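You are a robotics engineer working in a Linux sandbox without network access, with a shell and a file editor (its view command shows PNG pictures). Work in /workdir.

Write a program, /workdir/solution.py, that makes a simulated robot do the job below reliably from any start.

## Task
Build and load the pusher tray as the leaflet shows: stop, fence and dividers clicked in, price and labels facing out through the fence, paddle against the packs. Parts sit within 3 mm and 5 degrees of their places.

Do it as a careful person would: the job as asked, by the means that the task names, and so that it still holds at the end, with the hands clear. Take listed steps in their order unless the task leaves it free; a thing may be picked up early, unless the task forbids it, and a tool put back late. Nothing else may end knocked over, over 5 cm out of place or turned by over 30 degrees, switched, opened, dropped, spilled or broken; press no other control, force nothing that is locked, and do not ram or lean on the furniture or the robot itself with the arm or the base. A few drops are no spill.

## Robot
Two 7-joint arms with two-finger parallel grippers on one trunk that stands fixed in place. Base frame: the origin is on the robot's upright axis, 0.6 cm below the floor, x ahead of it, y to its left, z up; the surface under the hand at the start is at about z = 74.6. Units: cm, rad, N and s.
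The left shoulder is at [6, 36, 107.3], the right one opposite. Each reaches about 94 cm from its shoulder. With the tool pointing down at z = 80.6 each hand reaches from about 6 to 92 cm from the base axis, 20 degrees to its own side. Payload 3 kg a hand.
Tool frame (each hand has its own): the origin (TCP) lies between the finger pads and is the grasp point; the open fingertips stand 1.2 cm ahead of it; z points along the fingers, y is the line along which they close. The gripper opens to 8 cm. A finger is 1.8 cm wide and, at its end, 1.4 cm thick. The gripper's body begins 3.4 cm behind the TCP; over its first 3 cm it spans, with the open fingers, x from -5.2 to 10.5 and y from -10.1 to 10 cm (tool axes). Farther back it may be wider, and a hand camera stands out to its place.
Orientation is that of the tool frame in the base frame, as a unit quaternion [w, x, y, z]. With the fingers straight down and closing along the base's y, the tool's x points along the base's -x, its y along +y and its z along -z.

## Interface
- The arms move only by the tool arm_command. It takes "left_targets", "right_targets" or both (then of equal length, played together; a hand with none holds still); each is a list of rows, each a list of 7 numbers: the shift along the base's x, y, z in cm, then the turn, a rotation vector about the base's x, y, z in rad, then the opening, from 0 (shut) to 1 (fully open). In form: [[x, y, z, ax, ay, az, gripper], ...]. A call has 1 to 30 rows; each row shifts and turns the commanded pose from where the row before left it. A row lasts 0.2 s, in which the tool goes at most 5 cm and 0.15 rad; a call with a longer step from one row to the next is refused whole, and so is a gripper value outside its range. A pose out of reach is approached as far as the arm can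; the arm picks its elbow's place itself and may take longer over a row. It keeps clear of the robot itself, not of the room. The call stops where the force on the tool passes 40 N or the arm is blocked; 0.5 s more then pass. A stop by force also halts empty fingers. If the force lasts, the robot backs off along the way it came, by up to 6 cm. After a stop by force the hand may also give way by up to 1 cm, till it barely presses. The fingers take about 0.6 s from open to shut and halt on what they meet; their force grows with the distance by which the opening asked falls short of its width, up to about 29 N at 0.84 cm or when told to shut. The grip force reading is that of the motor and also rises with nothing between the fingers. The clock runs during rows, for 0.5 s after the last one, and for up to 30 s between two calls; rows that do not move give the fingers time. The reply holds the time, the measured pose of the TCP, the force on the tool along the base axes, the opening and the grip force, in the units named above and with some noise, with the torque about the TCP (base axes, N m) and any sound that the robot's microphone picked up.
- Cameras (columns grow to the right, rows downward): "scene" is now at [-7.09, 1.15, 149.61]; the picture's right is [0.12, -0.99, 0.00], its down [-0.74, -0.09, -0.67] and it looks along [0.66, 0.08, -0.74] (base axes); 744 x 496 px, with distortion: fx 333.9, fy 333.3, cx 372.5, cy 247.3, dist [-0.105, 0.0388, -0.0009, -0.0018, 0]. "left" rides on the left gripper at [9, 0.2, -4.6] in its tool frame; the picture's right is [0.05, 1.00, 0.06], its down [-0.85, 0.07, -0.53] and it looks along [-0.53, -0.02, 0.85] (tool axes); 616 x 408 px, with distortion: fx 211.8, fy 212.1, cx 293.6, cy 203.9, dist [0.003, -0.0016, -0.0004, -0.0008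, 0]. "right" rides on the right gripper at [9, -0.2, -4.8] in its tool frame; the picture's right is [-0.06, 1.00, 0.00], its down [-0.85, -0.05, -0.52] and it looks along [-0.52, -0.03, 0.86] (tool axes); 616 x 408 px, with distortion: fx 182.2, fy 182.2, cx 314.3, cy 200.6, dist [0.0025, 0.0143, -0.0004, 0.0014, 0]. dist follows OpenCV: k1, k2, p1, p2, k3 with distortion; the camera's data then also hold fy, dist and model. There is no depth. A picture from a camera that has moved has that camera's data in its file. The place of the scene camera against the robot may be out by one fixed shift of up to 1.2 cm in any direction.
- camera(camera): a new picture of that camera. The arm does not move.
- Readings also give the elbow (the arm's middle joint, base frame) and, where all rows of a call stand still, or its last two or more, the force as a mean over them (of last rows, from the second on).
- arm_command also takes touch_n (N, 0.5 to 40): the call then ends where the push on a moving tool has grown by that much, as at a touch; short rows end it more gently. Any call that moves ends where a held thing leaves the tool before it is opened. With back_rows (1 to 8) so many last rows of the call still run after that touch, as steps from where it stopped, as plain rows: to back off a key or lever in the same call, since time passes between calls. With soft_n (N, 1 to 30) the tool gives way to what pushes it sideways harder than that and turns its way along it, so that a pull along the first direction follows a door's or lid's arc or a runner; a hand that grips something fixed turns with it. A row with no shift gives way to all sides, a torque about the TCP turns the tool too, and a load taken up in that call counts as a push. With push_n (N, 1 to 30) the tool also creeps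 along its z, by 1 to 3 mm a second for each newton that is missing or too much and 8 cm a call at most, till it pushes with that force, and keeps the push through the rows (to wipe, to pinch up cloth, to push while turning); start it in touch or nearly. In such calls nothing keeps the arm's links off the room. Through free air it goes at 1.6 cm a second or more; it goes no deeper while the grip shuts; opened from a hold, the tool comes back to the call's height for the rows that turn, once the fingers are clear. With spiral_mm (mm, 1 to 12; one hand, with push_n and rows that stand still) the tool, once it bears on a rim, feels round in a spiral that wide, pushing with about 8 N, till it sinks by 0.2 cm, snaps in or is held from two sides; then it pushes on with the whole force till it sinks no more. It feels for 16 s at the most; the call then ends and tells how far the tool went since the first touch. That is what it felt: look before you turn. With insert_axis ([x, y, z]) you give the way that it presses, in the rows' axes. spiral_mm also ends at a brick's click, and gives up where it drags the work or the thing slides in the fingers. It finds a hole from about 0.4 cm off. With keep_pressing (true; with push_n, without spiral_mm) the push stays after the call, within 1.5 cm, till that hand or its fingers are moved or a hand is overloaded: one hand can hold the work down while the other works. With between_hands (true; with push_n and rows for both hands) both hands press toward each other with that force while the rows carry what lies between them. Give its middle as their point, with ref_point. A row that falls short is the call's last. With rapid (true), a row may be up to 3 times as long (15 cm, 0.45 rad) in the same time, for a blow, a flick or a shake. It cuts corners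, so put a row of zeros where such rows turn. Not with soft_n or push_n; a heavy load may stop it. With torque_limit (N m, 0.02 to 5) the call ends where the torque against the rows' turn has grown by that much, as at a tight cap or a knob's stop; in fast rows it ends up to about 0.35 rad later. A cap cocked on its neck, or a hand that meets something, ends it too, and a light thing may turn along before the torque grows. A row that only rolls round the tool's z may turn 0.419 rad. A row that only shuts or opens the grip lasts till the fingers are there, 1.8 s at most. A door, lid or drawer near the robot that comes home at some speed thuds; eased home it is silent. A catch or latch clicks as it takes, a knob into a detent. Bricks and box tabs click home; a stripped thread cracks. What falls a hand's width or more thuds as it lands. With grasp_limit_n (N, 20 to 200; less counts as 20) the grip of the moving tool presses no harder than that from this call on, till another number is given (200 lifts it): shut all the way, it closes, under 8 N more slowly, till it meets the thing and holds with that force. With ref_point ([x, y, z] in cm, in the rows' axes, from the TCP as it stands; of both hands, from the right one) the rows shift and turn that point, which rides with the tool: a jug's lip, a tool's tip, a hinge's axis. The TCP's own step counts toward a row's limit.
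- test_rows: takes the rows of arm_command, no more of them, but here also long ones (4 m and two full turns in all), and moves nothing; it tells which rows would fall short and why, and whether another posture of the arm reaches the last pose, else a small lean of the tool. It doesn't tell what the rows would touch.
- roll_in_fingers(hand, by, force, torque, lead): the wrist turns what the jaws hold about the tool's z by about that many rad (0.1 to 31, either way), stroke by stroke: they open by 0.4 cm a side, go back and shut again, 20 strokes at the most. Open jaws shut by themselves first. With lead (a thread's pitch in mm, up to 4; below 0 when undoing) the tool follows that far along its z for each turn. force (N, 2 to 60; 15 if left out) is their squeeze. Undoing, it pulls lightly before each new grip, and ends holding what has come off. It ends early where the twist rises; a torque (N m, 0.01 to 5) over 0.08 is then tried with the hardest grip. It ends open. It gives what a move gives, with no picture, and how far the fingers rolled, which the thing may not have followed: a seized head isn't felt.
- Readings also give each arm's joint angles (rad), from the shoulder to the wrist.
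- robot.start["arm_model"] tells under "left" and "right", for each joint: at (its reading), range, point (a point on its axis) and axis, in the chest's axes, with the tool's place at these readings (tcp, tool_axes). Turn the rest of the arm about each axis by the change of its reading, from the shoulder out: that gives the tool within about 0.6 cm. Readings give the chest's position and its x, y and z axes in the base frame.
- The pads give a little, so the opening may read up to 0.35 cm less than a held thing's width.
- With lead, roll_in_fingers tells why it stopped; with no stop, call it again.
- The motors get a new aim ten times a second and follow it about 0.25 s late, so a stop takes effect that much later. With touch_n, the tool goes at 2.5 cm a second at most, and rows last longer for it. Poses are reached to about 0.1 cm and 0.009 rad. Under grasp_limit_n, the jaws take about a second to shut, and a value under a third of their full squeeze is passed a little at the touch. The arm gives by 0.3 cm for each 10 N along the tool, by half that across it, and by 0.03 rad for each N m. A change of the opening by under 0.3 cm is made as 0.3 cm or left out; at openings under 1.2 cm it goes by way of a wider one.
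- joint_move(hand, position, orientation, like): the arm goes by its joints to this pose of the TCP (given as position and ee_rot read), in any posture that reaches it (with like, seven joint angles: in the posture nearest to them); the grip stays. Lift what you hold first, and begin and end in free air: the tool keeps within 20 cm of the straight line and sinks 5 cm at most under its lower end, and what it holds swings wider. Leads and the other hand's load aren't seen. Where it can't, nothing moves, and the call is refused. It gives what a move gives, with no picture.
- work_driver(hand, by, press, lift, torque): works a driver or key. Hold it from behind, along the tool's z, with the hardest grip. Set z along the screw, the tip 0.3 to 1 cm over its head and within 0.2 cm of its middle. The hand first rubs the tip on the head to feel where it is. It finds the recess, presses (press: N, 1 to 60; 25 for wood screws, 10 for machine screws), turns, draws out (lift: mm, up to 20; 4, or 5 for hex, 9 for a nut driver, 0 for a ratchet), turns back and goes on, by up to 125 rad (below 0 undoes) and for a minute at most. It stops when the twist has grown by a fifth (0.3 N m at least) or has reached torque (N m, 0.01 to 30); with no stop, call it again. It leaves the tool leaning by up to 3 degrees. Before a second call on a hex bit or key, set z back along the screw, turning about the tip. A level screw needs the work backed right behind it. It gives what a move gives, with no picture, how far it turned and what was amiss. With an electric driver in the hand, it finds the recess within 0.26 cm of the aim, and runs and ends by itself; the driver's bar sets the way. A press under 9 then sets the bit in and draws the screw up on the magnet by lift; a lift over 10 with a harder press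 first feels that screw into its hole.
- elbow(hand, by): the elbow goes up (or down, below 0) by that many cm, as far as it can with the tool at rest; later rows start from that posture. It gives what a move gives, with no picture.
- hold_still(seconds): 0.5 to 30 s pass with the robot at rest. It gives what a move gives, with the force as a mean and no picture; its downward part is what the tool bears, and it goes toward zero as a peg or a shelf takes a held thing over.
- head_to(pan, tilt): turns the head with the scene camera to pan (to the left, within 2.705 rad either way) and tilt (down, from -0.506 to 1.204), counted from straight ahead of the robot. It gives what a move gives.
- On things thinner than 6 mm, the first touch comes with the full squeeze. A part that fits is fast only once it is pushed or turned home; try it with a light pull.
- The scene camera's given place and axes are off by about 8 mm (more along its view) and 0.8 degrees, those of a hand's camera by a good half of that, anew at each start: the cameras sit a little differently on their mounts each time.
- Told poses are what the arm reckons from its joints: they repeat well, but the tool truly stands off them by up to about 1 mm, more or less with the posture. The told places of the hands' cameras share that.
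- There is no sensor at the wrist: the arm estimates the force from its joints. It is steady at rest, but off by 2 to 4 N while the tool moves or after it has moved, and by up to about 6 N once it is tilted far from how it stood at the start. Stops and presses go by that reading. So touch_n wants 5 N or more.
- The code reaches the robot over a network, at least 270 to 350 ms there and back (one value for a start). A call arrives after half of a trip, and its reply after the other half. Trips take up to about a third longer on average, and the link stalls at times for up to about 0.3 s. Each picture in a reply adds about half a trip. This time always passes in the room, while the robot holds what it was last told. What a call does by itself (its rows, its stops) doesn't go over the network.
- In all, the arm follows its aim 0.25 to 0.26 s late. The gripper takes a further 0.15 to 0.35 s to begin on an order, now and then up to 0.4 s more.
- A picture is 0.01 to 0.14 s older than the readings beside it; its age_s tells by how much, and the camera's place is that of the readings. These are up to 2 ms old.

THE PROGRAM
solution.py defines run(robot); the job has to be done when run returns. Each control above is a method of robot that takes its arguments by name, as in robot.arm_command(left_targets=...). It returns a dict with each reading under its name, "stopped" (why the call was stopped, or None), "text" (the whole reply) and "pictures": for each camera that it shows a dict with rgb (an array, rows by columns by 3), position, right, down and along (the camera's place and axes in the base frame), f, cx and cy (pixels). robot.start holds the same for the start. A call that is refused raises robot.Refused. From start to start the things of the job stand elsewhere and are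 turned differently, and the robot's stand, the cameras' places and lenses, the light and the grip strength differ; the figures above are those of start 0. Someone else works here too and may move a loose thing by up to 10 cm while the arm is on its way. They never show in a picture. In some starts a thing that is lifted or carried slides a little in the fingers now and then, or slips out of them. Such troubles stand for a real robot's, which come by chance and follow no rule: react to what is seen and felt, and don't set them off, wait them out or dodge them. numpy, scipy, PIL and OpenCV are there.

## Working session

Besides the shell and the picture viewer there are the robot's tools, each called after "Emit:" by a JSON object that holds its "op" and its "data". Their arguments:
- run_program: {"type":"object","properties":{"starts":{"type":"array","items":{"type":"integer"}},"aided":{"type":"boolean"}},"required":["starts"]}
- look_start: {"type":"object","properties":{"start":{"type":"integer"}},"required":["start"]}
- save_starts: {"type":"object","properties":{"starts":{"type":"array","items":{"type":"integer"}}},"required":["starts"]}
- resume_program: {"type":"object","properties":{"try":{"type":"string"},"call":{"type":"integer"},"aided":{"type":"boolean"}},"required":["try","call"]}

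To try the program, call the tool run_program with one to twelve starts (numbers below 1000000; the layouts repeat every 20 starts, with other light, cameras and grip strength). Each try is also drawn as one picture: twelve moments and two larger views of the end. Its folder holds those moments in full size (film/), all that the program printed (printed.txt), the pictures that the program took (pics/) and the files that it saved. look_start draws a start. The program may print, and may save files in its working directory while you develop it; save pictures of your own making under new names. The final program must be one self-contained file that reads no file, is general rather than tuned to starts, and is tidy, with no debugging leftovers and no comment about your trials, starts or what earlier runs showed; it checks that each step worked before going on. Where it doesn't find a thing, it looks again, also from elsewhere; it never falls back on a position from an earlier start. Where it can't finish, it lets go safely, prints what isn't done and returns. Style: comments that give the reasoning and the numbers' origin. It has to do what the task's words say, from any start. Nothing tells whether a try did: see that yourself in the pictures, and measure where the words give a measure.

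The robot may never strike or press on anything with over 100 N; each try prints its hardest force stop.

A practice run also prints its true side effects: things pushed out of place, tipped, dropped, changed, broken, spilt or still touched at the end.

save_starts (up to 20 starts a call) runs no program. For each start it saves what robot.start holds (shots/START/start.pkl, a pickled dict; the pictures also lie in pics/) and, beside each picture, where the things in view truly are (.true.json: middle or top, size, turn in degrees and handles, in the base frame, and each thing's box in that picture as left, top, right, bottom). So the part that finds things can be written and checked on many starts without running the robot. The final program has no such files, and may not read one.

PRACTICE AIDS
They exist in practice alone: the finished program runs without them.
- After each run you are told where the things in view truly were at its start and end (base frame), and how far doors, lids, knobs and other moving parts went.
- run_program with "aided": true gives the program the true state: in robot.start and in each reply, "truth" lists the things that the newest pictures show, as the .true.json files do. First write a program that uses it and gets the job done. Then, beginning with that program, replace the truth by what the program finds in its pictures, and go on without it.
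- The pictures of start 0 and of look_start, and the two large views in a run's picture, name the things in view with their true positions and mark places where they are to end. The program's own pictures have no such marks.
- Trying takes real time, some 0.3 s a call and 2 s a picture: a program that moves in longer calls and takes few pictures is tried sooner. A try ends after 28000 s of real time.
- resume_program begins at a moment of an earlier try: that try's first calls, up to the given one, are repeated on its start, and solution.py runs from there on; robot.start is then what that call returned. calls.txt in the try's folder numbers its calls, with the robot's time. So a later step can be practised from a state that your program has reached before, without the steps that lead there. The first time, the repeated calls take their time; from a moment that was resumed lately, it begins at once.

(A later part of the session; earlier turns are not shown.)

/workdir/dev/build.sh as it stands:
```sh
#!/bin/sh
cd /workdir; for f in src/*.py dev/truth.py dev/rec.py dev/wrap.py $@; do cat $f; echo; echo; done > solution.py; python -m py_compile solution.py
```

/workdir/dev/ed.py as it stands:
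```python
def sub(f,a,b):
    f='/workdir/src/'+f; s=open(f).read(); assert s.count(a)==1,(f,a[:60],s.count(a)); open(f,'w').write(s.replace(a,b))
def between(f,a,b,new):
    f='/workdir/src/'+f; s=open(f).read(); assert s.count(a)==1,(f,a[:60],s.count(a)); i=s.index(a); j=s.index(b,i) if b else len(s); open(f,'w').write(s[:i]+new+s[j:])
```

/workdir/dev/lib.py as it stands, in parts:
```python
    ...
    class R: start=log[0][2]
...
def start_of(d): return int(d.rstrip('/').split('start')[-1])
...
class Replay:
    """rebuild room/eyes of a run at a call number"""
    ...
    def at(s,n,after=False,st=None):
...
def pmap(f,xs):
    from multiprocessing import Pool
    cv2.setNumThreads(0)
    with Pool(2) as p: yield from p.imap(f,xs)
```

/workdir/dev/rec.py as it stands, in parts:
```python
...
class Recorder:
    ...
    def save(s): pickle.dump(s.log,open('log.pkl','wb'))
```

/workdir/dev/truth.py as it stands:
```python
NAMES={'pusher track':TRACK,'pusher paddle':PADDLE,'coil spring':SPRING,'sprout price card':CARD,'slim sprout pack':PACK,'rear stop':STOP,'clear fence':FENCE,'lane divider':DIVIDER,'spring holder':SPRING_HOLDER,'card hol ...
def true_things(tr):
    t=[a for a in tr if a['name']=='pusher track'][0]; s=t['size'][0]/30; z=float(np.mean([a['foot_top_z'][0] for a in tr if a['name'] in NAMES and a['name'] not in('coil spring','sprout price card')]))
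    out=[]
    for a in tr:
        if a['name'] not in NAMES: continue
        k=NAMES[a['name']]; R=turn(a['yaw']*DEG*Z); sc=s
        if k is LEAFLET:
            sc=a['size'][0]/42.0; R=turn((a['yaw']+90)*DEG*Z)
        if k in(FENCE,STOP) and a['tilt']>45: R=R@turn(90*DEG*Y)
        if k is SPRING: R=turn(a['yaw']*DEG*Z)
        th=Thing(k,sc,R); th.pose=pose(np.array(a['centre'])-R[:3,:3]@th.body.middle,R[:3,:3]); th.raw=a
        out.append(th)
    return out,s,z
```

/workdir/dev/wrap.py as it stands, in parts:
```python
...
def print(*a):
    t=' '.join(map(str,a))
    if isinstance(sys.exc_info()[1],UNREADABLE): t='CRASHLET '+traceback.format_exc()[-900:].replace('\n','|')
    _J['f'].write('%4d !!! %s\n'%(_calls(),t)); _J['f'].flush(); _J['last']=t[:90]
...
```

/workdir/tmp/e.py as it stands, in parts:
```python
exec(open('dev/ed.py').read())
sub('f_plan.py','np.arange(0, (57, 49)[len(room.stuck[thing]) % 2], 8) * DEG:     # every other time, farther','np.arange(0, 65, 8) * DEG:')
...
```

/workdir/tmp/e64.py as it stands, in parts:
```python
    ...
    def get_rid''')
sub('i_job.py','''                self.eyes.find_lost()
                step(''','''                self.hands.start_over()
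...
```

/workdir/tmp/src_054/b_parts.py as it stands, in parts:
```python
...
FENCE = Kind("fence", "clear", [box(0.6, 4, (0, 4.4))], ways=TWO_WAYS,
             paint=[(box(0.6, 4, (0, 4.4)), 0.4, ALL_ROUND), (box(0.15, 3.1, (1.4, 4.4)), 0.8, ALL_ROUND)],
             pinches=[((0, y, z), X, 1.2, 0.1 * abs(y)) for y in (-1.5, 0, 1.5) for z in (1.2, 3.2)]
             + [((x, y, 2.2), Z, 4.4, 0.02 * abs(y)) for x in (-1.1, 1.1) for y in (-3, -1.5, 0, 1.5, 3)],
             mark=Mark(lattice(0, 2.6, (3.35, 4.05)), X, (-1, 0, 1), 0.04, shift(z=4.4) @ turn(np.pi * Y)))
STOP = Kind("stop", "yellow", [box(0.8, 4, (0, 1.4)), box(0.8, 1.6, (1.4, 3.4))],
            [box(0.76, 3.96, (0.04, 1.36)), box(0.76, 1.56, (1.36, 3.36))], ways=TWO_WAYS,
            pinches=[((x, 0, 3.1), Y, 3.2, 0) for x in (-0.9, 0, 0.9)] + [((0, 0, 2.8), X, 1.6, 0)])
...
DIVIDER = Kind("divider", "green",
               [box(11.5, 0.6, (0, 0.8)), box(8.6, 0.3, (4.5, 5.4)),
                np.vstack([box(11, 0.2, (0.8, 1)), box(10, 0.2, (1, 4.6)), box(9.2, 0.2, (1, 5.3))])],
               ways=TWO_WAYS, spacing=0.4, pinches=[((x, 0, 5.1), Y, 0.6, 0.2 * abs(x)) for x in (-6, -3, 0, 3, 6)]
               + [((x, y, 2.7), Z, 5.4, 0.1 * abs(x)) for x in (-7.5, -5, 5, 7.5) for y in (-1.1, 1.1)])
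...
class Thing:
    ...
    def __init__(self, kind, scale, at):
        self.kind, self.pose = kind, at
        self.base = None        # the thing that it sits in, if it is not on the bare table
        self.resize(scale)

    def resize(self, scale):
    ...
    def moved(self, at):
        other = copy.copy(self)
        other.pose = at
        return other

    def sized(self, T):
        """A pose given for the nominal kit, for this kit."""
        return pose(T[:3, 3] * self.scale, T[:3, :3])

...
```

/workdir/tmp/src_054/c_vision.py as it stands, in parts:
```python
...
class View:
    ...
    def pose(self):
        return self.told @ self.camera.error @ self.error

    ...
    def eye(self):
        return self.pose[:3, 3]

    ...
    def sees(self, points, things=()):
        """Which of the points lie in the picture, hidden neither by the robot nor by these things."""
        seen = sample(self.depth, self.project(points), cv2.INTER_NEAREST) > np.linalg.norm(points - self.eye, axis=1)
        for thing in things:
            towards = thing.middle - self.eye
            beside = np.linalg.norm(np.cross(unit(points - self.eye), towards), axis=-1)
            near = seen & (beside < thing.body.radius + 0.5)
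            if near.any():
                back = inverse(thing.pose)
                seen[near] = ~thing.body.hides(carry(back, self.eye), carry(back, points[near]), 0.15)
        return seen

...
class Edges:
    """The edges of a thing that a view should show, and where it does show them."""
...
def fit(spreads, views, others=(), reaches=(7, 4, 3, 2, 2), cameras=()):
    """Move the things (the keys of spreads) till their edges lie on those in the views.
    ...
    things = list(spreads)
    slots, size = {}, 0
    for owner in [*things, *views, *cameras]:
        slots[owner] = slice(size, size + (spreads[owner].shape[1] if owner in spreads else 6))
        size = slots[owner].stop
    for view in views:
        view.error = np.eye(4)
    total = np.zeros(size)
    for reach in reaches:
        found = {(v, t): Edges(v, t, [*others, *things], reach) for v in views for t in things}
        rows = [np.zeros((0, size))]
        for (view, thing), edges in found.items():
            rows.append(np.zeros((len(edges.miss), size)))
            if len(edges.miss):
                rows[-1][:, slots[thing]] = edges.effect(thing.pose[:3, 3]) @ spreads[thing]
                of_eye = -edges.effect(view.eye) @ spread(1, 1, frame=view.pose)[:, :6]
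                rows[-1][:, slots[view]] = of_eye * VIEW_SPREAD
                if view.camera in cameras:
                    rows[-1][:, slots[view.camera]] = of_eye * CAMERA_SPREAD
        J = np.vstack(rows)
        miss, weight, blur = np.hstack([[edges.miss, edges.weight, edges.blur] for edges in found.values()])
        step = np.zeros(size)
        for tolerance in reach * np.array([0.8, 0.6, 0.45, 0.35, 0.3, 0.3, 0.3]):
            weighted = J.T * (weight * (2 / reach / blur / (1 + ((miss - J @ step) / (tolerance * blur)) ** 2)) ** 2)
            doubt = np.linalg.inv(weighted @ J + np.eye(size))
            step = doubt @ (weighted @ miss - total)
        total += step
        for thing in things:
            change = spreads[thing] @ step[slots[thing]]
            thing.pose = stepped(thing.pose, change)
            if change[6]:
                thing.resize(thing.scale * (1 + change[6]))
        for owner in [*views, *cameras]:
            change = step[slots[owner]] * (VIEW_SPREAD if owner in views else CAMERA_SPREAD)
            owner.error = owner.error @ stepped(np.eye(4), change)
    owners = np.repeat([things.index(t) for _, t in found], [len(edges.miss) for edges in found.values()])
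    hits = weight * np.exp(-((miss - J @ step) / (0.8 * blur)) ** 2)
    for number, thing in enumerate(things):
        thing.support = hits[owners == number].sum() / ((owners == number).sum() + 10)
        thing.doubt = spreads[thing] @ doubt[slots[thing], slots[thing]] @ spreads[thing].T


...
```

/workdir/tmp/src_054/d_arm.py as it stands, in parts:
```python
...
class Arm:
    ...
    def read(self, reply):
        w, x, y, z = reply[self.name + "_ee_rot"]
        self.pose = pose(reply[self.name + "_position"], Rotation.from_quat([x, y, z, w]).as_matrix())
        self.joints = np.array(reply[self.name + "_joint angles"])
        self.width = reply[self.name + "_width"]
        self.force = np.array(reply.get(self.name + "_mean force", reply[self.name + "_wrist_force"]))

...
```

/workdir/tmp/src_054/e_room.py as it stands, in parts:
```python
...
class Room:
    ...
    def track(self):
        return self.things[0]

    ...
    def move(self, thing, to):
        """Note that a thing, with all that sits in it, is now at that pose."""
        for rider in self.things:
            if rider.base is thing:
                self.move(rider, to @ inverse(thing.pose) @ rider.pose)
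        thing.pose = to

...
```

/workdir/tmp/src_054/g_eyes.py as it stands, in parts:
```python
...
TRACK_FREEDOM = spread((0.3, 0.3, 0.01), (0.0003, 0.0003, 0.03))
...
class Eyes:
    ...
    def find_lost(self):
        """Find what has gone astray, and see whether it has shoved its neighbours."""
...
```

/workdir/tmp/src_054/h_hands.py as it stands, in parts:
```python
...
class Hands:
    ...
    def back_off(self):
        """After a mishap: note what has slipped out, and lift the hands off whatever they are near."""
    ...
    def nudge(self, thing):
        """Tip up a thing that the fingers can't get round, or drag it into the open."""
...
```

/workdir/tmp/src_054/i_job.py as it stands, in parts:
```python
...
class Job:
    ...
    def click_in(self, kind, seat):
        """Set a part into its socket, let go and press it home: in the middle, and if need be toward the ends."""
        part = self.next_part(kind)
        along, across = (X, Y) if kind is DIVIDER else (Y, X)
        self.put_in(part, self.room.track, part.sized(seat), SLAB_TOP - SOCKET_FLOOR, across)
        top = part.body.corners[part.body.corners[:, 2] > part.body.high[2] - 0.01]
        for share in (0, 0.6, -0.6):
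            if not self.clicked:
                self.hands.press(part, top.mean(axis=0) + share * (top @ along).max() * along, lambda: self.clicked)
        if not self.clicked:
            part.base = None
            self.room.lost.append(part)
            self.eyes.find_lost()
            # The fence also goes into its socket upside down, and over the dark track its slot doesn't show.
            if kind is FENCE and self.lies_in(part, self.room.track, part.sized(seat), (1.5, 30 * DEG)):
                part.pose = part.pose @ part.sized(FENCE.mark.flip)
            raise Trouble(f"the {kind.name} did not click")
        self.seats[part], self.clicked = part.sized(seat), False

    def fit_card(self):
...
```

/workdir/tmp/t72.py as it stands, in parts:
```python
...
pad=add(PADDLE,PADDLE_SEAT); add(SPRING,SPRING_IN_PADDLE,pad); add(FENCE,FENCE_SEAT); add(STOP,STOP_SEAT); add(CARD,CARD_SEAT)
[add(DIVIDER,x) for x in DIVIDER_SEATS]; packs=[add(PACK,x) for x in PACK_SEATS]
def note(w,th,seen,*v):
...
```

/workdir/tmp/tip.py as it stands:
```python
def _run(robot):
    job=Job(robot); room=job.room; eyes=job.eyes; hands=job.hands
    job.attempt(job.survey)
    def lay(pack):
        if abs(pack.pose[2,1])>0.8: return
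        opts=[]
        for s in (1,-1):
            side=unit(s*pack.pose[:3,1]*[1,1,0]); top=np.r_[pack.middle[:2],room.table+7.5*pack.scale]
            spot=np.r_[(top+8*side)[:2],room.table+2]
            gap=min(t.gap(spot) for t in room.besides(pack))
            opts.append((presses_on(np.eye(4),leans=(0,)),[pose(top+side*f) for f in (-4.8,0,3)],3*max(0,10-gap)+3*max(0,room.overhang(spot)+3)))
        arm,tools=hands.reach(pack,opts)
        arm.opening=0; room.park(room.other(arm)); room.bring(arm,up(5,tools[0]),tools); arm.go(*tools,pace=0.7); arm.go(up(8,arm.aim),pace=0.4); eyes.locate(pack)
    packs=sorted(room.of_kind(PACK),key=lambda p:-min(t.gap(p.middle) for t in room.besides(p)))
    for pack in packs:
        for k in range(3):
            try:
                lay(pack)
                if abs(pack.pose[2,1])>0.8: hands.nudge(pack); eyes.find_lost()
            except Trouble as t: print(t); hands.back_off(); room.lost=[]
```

View /workdir/tmp/m.png

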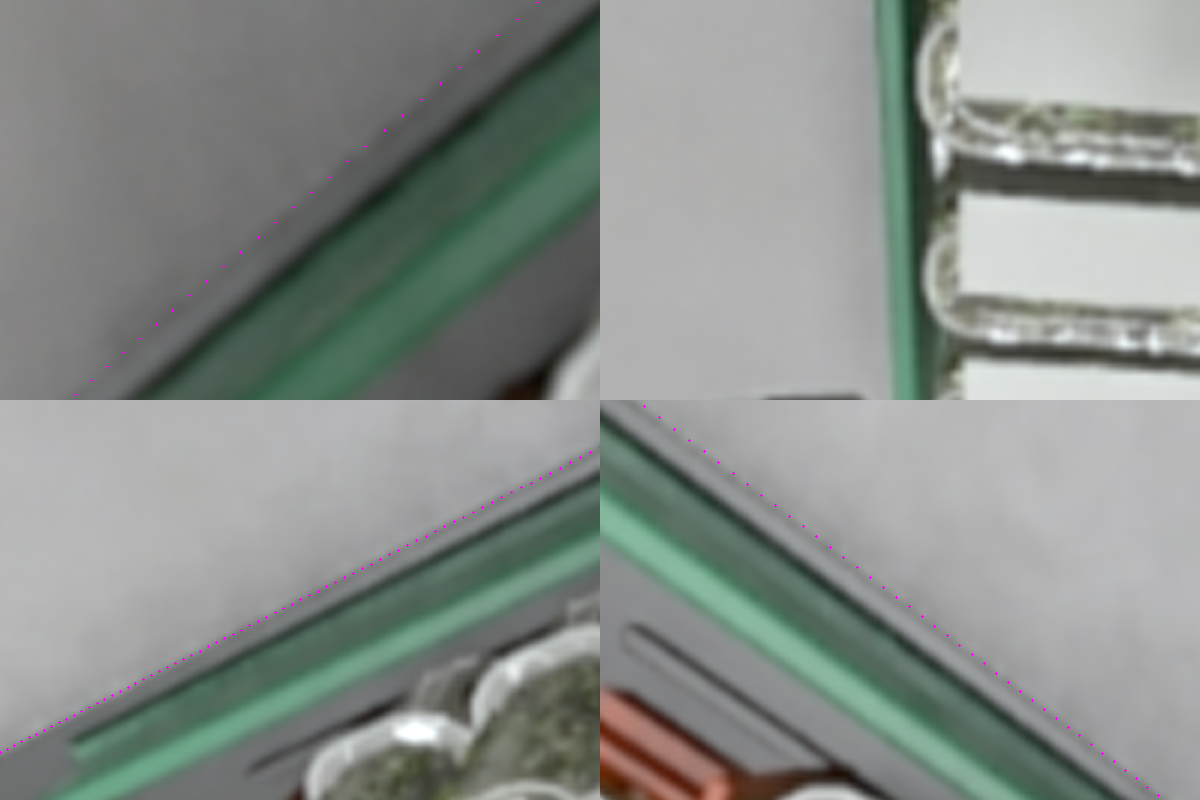

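```bash
cd /workdir && rm -rf tmp/src_054 && cp -r src tmp/src_054 && python - <<'E'
exec(open('dev/ed.py').read())
sub('src/b_parts.py','''        self.base = None        # the thing that it sits in, if it is not on the bare table
''','''        self.base = None        # the thing that it sits in, if it is not on the bare table
        self.fixtures = {}      # the parts that are clicked into it, each with its seat
''')
sub('src/c_vision.py','''    for reach in reaches:
        found = {(v, t): Edges(v, t, [*others, *things], reach) for v in views for t in things}
        rows = [np.zeros((0, size))]
        for (view, thing), edges in found.items():
''','''    others = [other for other in others if not any(other in thing.fixtures for thing in things)]
    for reach in reaches:
        # The edges of a thing's fixtures count as its own, which they might else be taken for.
        wholes = {piece: t for t in things for piece in [t] + [part.moved(t.pose @ T) for part, T in t.fixtures.items()]}
        found = [(v, wholes[piece], Edges(v, piece, [*others, *wholes], reach)) for v in views for piece in wholes]
        rows = [np.zeros((0, size))]
        for view, thing, edges in found:
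''')
sub('src/c_vision.py','for edges in found.values()])\n        step','for _, _, edges in found])\n        step')
sub('src/c_vision.py','np.repeat([things.index(t) for _, t in found], [len(edges.miss) for edges in found.values()])','np.repeat([things.index(t) for _, t, _ in found], [len(edges.miss) for _, _, edges in found])')
E
cat > tmp/t74.py <<'E'
exec(open('dev/lib.py').read())
def one(d):
    r=Replay(d); out=[]
    st0=[x[1] for x in r.states if x[2]=='STEP move_paddle']
    if not st0: return out
    seen=set()
    for k,x in enumerate(r.states):
        n=x[1]
        if n<st0[0] or n in seen or not(x[2] in('load',) or x[2]=='confirm' and x[3]==0): continue
        seen.add(n); R=r.at(n,st=x)
        ns=[i for i in range(n-5,n+1) if r.calls[i][0]=='camera'][-3:]
        if not ns: continue
        vs=[r.view(i) for i in ns]; tr=[a for v in vs for a in v.truth or [] if a['name']=='pusher track']
        if not tr or min(np.linalg.norm(v.eye-R.track.middle) for v in vs)>32: continue
        c=np.array(tr[-1]['centre']); t=R.track; R.move(t,pose((c-t.middle)*[1,1,0]+np.random.default_rng(n).normal(0,.12,3)*[1,1,0])@t.pose)
        row=[start_of(d),n,x[2]=='load']
        for kinds in ((),(STOP,DIVIDER),(STOP,DIVIDER,FENCE)):
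            t.fixtures={p:s for p,s in r.job.seats.items() if p.kind in kinds}
            g=t.moved(t.pose); fit({g:TRACK_FREEDOM},vs,R.things[1:],(7,4,3,2,2) if x[2]=='load' else (10,6,4,3,2))
            row+=[*((g.middle-c)@t.pose[:3,:3])[:2],g.support]
        out.append(row)
    return out
A=np.array([x for o in pmap(one,sorted(glob.glob('runs/04[012]_*'))) for x in o]); np.save('tmp/t74.npy',A)
for name,B in(('load',A[A[:,2]==1]),('confirm',A[A[:,2]==0])):
    print(name,len(B))
    for j in (3,6,9): print(' mean',B[:,j:j+2].mean(0),'rms',np.sqrt((B[:,j:j+2]**2).mean(0)),'p95',np.percentile(abs(B[:,j:j+2]),95,axis=0),'max',abs(B[:,j:j+2]).max(0),'sup',np.percentile(B[:,j+2],(0,2,10,50)))
E
time OMP_NUM_THREADS=1 python tmp/t74.py
```

```text
load 6
 mean [-0.01 -0.02] rms [0.08 0.05] p95 [0.11 0.09] max [0.12 0.1 ] sup [0.58 0.6  0.65 0.75]
 mean [-0.01 -0.02] rms [0.08 0.05] p95 [0.11 0.09] max [0.12 0.1 ] sup [0.58 0.6  0.65 0.75]
 mean [-0.01 -0.02] rms [0.08 0.05] p95 [0.11 0.09] max [0.12 0.1 ] sup [0.58 0.6  0.65 0.75]
confirm 712
 mean [-0.01 -0.01] rms [0.07 0.06] p95 [0.13 0.11] max [0.3  0.43] sup [0.54 0.74 0.82 0.9 ]
 mean [-0.01 -0.01] rms [0.07 0.06] p95 [0.13 0.11] max [0.3  0.43] sup [0.54 0.74 0.82 0.9 ]
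 mean [-0.01 -0.01] rms [0.07 0.06] p95 [0.13 0.11] max [0.3  0.43] sup [0.54 0.74 0.82 0.9 ]Traceback (most recent call last):
  File "<stdin>", line 2, in <module>
  File "<string>", line 2, in sub
FileNotFoundError: [Errno 2] No such file or directory: '/workdir/src/src/b_parts.py'

real	2m14.080s
user	4m9.892s
sys	0m1.835s
```

```bash
cd /workdir && cat dev/ed.py; python - <<'E'
exec(open('dev/ed.py').read())
sub('b_parts.py','''        self.base = None        # the thing that it sits in, if it is not on the bare table
''','''        self.base = None        # the thing that it sits in, if it is not on the bare table
        self.fixtures = {}      # the parts that are clicked into it, each with its seat
''')
sub('c_vision.py','''    for reach in reaches:
        found = {(v, t): Edges(v, t, [*others, *things], reach) for v in views for t in things}
        rows = [np.zeros((0, size))]
        for (view, thing), edges in found.items():
''','''    others = [other for other in others if not any(other in thing.fixtures for thing in things)]
    for reach in reaches:
        # The edges of a thing's fixtures count as its own, which they might else be taken for.
        wholes = {piece: t for t in things for piece in [t] + [part.moved(t.pose @ T) for part, T in t.fixtures.items()]}
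        found = [(v, wholes[piece], Edges(v, piece, [*others, *wholes], reach)) for v in views for piece in wholes]
        rows = [np.zeros((0, size))]
        for view, thing, edges in found:
''')
sub('c_vision.py','for edges in found.values()])\n        step','for _, _, edges in found])\n        step')
sub('c_vision.py','np.repeat([things.index(t) for _, t in found], [len(edges.miss) for edges in found.values()])','np.repeat([things.index(t) for _, t, _ in found], [len(edges.miss) for _, _, edges in found])')
E
diff -r src tmp/src_054 | grep -c '^[<>]'; time OMP_NUM_THREADS=1 python tmp/t74.py
```

```text
def sub(f,a,b):
    f='/workdir/src/'+f; s=open(f).read(); assert s.count(a)==1,(f,a[:60],s.count(a)); open(f,'w').write(s.replace(a,b))
def between(f,a,b,new):
    f='/workdir/src/'+f; s=open(f).read(); assert s.count(a)==1,(f,a[:60],s.count(a)); i=s.index(a); j=s.index(b,i) if b else len(s); open(f,'w').write(s[:i]+new+s[j:])
12
load 6
 mean [-0.01 -0.02] rms [0.08 0.05] p95 [0.11 0.09] max [0.12 0.1 ] sup [0.58 0.6  0.65 0.75]
 mean [-0.01  0.01] rms [0.07 0.04] p95 [0.08 0.05] max [0.08 0.06] sup [0.54 0.55 0.57 0.65]
 mean [-0.   -0.01] rms [0.08 0.03] p95 [0.12 0.05] max [0.14 0.05] sup [0.56 0.56 0.58 0.65]
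confirm 712
 mean [-0.01 -0.01] rms [0.07 0.06] p95 [0.13 0.11] max [0.3  0.43] sup [0.54 0.74 0.82 0.9 ]
 mean [-0.01 -0.01] rms [0.06 0.05] p95 [0.12 0.11] max [0.24 0.19] sup [0.52 0.61 0.64 0.68]
 mean [-0.01 -0.01] rms [0.06 0.05] p95 [0.12 0.11] max [0.24 0.19] sup [0.52 0.61 0.64 0.68]
real	4m51.130s
user	9m18.928s
sys	0m1.993s
```

```bash
cd /workdir && cp tmp/src_054/c_vision.py src/c_vision.py && python - <<'E'
exec(open('dev/ed.py').read())
sub('c_vision.py','''    for reach in reaches:
        found = {(v, t): Edges(v, t, [*others, *things], reach) for v in views for t in things}
        rows = [np.zeros((0, size))]
        for (view, thing), edges in found.items():
            rows.append(np.zeros((len(edges.miss), size)))
''','''    others = [other for other in others if not any(other in thing.fixtures for thing in things)]
    for reach in reaches:
        # Fixtures are fitted as one with the thing; else their strong edges may be taken for its faint ones.
        wholes = {piece: t for t in things for piece in [t] + [part.moved(t.pose @ T) for part, T in t.fixtures.items()]}
        found = {(view, piece): Edges(view, piece, [*others, *wholes], reach) for view in views for piece in wholes}
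        rows = [np.zeros((0, size))]
        for (view, piece), edges in found.items():
            thing = wholes[piece]
            rows.append(np.zeros((len(edges.miss), size)))
''')
sub('c_vision.py','''    owners = np.repeat([things.index(t) for _, t in found], [len(edges.miss) for edges in found.values()])
''','''    owners = np.repeat([piece for _, piece in found], [len(edges.miss) for edges in found.values()])
''')
sub('c_vision.py','''    for number, thing in enumerate(things):
        thing.support = hits[owners == number].sum() / ((owners == number).sum() + 10)
''','''    for thing in things:
        thing.support = hits[owners == thing].sum() / ((owners == thing).sum() + 10)
''')
sub('i_job.py','''        self.seats[part], self.clicked = part.sized(seat), False
''','''        self.seats[part] = self.room.track.fixtures[part] = part.sized(seat)
        self.clicked = False
''')
E
grep -n "doubt" src/*.py | grep -v "in_doubt\|in doubt"; sed -i 's/^\[add(DIVIDER,x) for x in DIVIDER_SEATS\];/[add(DIVIDER,x) for x in DIVIDER_SEATS]; t.fixtures={p:inverse(t.pose)@p.pose for p in R.things if p.kind in(DIVIDER,STOP,FENCE)};/' tmp/t72.py; OMP_NUM_THREADS=1 python tmp/t72.py | tail -21
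```

```text
src/c_vision.py:222:    share of its edges that were found, and its doubt, the covariance of its pose.
src/c_vision.py:252:            doubt = np.linalg.inv(weighted @ J + np.eye(size))
src/c_vision.py:253:            step = doubt @ (weighted @ miss - total)
src/c_vision.py:267:        thing.doubt = spreads[thing] @ doubt[slots[thing], slots[thing]] @ spreads[thing].T
src/g_eyes.py:373:            doubt = 0.01 * distance + np.clip(0.15 * (slid.middle - unmoved.middle)[2], 0, 0.1)
src/g_eyes.py:374:            slid.merit = slid.support - doubt if distance > 0.35 or angle > 5 * DEG else 0
  confirm sup 0.72 [0.82 1.  ]True [-0.01 -0.04 -0.01] 0.4
  confirm sup 0.61 [0.75 1.  ]True [ 0.04  0.03 -0.01] 0.2
  confirm sup 0.66 [0.76 1.  ]True [-0.04  0.05 -0.01] 0.6

  confirm sup 0.63 [0.78 1.  ]True [-0.07  0.    0.  ] 0.3
  confirm sup 0.74 [0.84 1.  ]True [-0.03 -0.12  0.01] 0.5
  confirm sup 0.62 [0.74 1.  ]True [-0.11 -0.05 -0.  ] 0.5

  confirm sup 0.72 [0.71 0.  ]True [-0.02 -0.04  0.02] 0.3
  confirm sup 0.57 [0.74 1.  ]True [-0.05 -0.04 -0.02] 0.3
  confirm sup 0.61 [0.76 1.  ]True [-0.1  -0.03 -0.  ] 0.6

  confirm sup 0.70 [0.82 1.  ]True [-0.03 -0.05  0.02] 0.7
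  confirm sup 0.71 [0.8 1. ]True [ 0.03 -0.12 -0.02] 0.8
  confirm sup 0.68 [0.75 1.  ]True [-0.07 -0.05  0.  ] 1.1

[48.02 -8.98 74.04] [array([48.57,  2.22, 79.96]), array([48.24, -2.77, 79.93]), array([48.06, -7.51, 79.94])]
  confirm track sup 0.79 [0.8 0. ] [47.99 -9.   74.04]
  confirm track sup 0.72 [0.81 0.  ] [48.01 -9.01 74.04]
  confirm track sup 0.75 [0.79 0.  ] [47.98 -9.04 74.04]
  confirm track sup 0.81 [0.82 0.  ] [48.02 -8.98 74.04]
```

```bash
cd /workdir && python - <<'E'
exec(open('dev/ed.py').read())
sub('c_vision.py','''    share of its edges that were found, and its doubt, the covariance of its pose.
''','''    share of its edges that were found.
''')
sub('c_vision.py','''            doubt = np.linalg.inv(weighted @ J + np.eye(size))
            step = doubt @ (weighted @ miss - total)
''','''            step = np.linalg.solve(weighted @ J + np.eye(size), weighted @ miss - total)
''')
sub('c_vision.py','''        thing.doubt = spreads[thing] @ doubt[slots[thing], slots[thing]] @ spreads[thing].T
''','')
s=open('tmp/tip.py').read()
i=s.index('    for pack in packs:')
open('tmp/drag.py','w').write('''_nud=nudges; _L=[45]
def nudges(room,thing):
    for g,path,d in _nud(room,thing):
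        if d:
            g.costs=np.where(abs(g.costs-_L[0]/8)<.01,0,50); yield g,path,d
'''+s[:i]+'''    for pack in packs[:2]:
        for lean in (45,30,45):
            try:
                lay(pack); _L[0]=lean; a=pack.middle
                if abs(pack.pose[2,1])>0.8: hands.nudge(pack); eyes.find_lost(); print('DRAG',lean,np.round(a,1),np.round(pack.middle-a,1))
            except Trouble as t: print(t); hands.back_off(); room.lost=[]
''')
E
sh dev/build.sh tmp/drag.py
```

```text
(no output)
```

Emit:
{"op": "run_program", "data": {"starts": [8,3], "aided": true}}

```text
start 8: the program ran to its end; ended at 564 s after 187 calls; force stops 0; side effects: none; picture: runs/055_start8/film.png
truly, at the start (base frame, cm): pusher track middle [51.4, 3.5, 74.0], turned -93.0 degrees; pusher paddle middle [60.3, -15.4, 76.4], turned -35.0 degrees; coil spring middle [50.5, -25.3, 74.9], turned 88.0 degrees; sprout price card middle [39.4, -25.3, 75.9], turned -120.0 degrees; slim sprout pack middle [74.4, 28.4, 77.5], turned 124.0 degrees; slim sprout pack middle [53.6, 25.0, 77.5], turned 88.0 degrees; slim sprout pack middle [60.0, 40.9, 77.5], turned 44.0 degrees; rear stop middle [38.9, 28.1, 73.8], turned 40.0 degrees; clear fence middle [58.1, -42.2, 73.6], turned 41.0 degrees; lane divider middle [34.5, 5.6, 75.6], turned -101.0 degrees; lane divider middle [39.8, 1.1, 75.6], turned -83.0 degrees; spring holder middle [50.5, -25.3, 73.8], turned -92.0 degrees; card holder middle [39.2, -25.2, 73.8], turned -120.0 degrees; leaflet middle [82.3, -3.4, 86.7], turned -98.0 degrees
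truly, at the end (base frame, cm): pusher track middle [51.4, 3.5, 74.0], turned -93.0 degrees; pusher paddle middle [60.3, -15.4, 76.4], turned -35.0 degrees; coil spring middle [50.5, -25.3, 74.9], turned 88.0 degrees; sprout price card middle [39.4, -25.3, 75.9], turned -120.0 degrees; slim sprout pack middle [65.2, 31.3, 75.2], turned 127.0 degrees; slim sprout pack middle [53.6, 25.0, 77.5], turned 88.0 degrees; slim sprout pack middle [53.1, 38.7, 75.2], turned 44.0 degrees; rear stop middle [38.9, 28.1, 73.8], turned 40.0 degrees; clear fence middle [58.1, -42.2, 73.6], turned 41.0 degrees; lane divider middle [34.5, 5.6, 75.6], turned -101.0 degrees; lane divider middle [39.8, 1.1, 75.6], turned -83.0 degrees; leaflet middle [82.3, -3.4, 86.7], turned -98.0 degrees
DRAG 45 [72.5 28.2 75.2] [-7.4  3.1  0. ]

start 3: the program ran to its end; ended at 484 s after 159 calls; force stops 0; side effects: pt pack2 on the floor; picture: runs/055_start3/film.png
truly, at the start (base frame, cm): pusher track middle [72.9, -3.4, 75.6], turned 102.0 degrees; pusher paddle middle [83.4, -32.8, 78.4], turned 178.0 degrees; coil spring middle [62.7, -25.3, 76.7], turned -81.0 degrees; sprout price card middle [79.2, 40.5, 77.9], turned 66.0 degrees; slim sprout pack middle [79.9, 24.1, 79.7], turned -103.0 degrees; slim sprout pack middle [70.6, 23.8, 79.7], turned 140.0 degrees; slim sprout pack middle [53.2, -30.7, 79.7], turned -132.0 degrees; rear stop middle [63.5, -39.6, 75.5], turned -93.0 degrees; clear fence middle [56.6, 22.9, 75.2], turned -40.0 degrees; lane divider middle [48.9, 7.1, 77.5], turned -88.0 degrees; lane divider middle [55.2, -4.2, 77.5], turned -90.0 degrees; spring holder middle [62.7, -25.3, 75.5], turned -82.0 degrees; card holder middle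 [79.4, 40.4, 75.5], turned 66.0 degrees
truly, at the end (base frame, cm): pusher track middle [72.9, -3.4, 75.6], turned 102.0 degrees; pusher paddle middle [83.4, -32.8, 78.4], turned 178.0 degrees; coil spring middle [62.7, -25.3, 76.7], turned -81.0 degrees; sprout price card middle [79.2, 40.5, 77.9], turned 66.0 degrees; slim sprout pack middle [79.9, 24.1, 79.7], turned -103.0 degrees; slim sprout pack middle [67.1, 20.4, 77.1], turned 128.0 degrees; slim sprout pack middle [22.5, -25.1, 3.1], turned 25.0 degrees; rear stop middle [63.5, -39.6, 75.5], turned -93.0 degrees; clear fence middle [56.6, 22.9, 75.2], turned -40.0 degrees; lane divider middle [48.9, 7.1, 77.5], turned -88.0 degrees; lane divider middle [55.2, -4.2, 77.5], turned -90.0 degrees; card holder middle [79.4, 40.4, 75.5], turned 66.0 degrees; leaflet middle [99.1, 1.6, 87.1], turned -95.0 degrees; spring holder middle [62.7, -25.3, 75.5], turned -82.0 degrees
DRAG 45 [64.1 17.8 77.1] [3.1 2.5 0. ]
```

```bash
cd /workdir && grep -h "nudged\|!!!" runs/055_*/notes.txt | cut -c1-160
```

```text
  89 !!! no hand can get at the pack
  89 !!! no hand can get at the pack
  89 !!! no hand can get at the pack
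 110   348 nudged   pack          4.00 0.00 -2.50 -2.10 1.50
 121 !!! DRAG 45 [63.4 16.8 77.5] [0.8 1.  0.6]
 126   406 nudged   pack          4.00 0.00 -1.80 -2.60 0.90
 137 !!! DRAG 30 [64.2 17.8 78.1] [-0.  0. -1.]
 143   468 nudged   pack          4.00 0.00 -5.40 -3.00 8.20
 154 !!! DRAG 45 [64.1 17.8 77.1] [3.1 2.5 0. ]
  66   181 nudged   pack          4.00 0.00 5.00 -4.40 6.90
  77 !!! DRAG 45 [67.2 33.1 75.2] [-3.5  2.2 -0. ]
  83   243 nudged   pack          8.00 0.00 3.40 -3.10 6.30
  94 !!! DRAG 30 [63.7 35.3 75.2] [-6.7  4.  -0. ]
 100   302 nudged   pack          4.00 0.00 4.30 -0.90 9.00
 111 !!! DRAG 45 [57.1 39.4 75.2] [-3.8 -0.7  0. ]
 132   421 nudged   pack          14.00 0.00 -0.10 -5.30 7.10
 144 !!! DRAG 45 [64.6 20.4 75.2] [ 2.7 13.8 -0. ]
 150   483 nudged   pack          8.00 0.00 -1.00 0.70 6.60
 161 !!! DRAG 30 [67.3 34.3 75.2] [ 5.2 -6.1 -0. ]
 167   544 nudged   pack          8.00 0.00 3.20 -4.30 7.30
 179 !!! DRAG 45 [72.5 28.2 75.2] [-7.4  3.1  0. ]
```

```bash
cd /workdir && sh dev/build.sh && cat dev/tr.sh dev/end.py
```

```text
#!/bin/sh
# tr.sh RUN : troubles, compact
for d in /workdir/runs/$1_*; do echo "== ${d##*start}: $(grep '!!!' $d/notes.txt | sed 's/!!! //; s/Trouble: //; s/the //g; s/  */ /g; s/there is no way to take \(.*\) to its place.*/no way \1/; s/stopped in row.*held thing left.*/REAL DROP/; s/\(Not done: [^;]*\).*/\1/' | grep -v 'injected drop' | cut -c1-${2:-70} | paste -sd';')"; done
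# final true offsets (track frame) in aided runs
exec(open('/workdir/dev/lib.py').read())
for d in sorted(glob.glob('/workdir/runs/'+sys.argv[1]+'_*')):
    log=pickle.load(open(d+'/log.pkl','rb')); last={}
    for n,kw,r in log:
        by={}
        for a in r.get('truth') or []: by.setdefault(a['name'],[]).append(a)
        last.update(by)
    if 'pusher track' not in last: continue
    th,s,z=true_things([a for v in last.values() for a in v]); tr=[t for t in th if t.kind is TRACK][0]
    f,st=[[t for t in th if t.kind is k][0] for k in(FENCE,STOP)]
    v=st.middle-f.middle; T=pose(tr.pose[:3,3])@turn(np.arctan2(v[1],v[0])*Z)
    o=d.split('/')[-1]+' s%.2f'%s
    for k,seats in((PADDLE,[PADDLE_SEAT]),(CARD,[CARD_SEAT]),(PACK,PACK_SEATS)):
        ts=sorted([t for t in th if t.kind is k],key=lambda t:carry(inverse(T),t.middle)[0])
        for t,se in zip(ts,seats):
            p=T@t.sized(se); e=T[:3,:3].T@(t.middle-carry(p,t.body.middle)); o+=' |%s %5.2f %5.2f %3.0f'%(k.name[-4:],e[0],e[1],t.off(p)[1]/DEG)
    if abs(e[0])<1: print(o)
```

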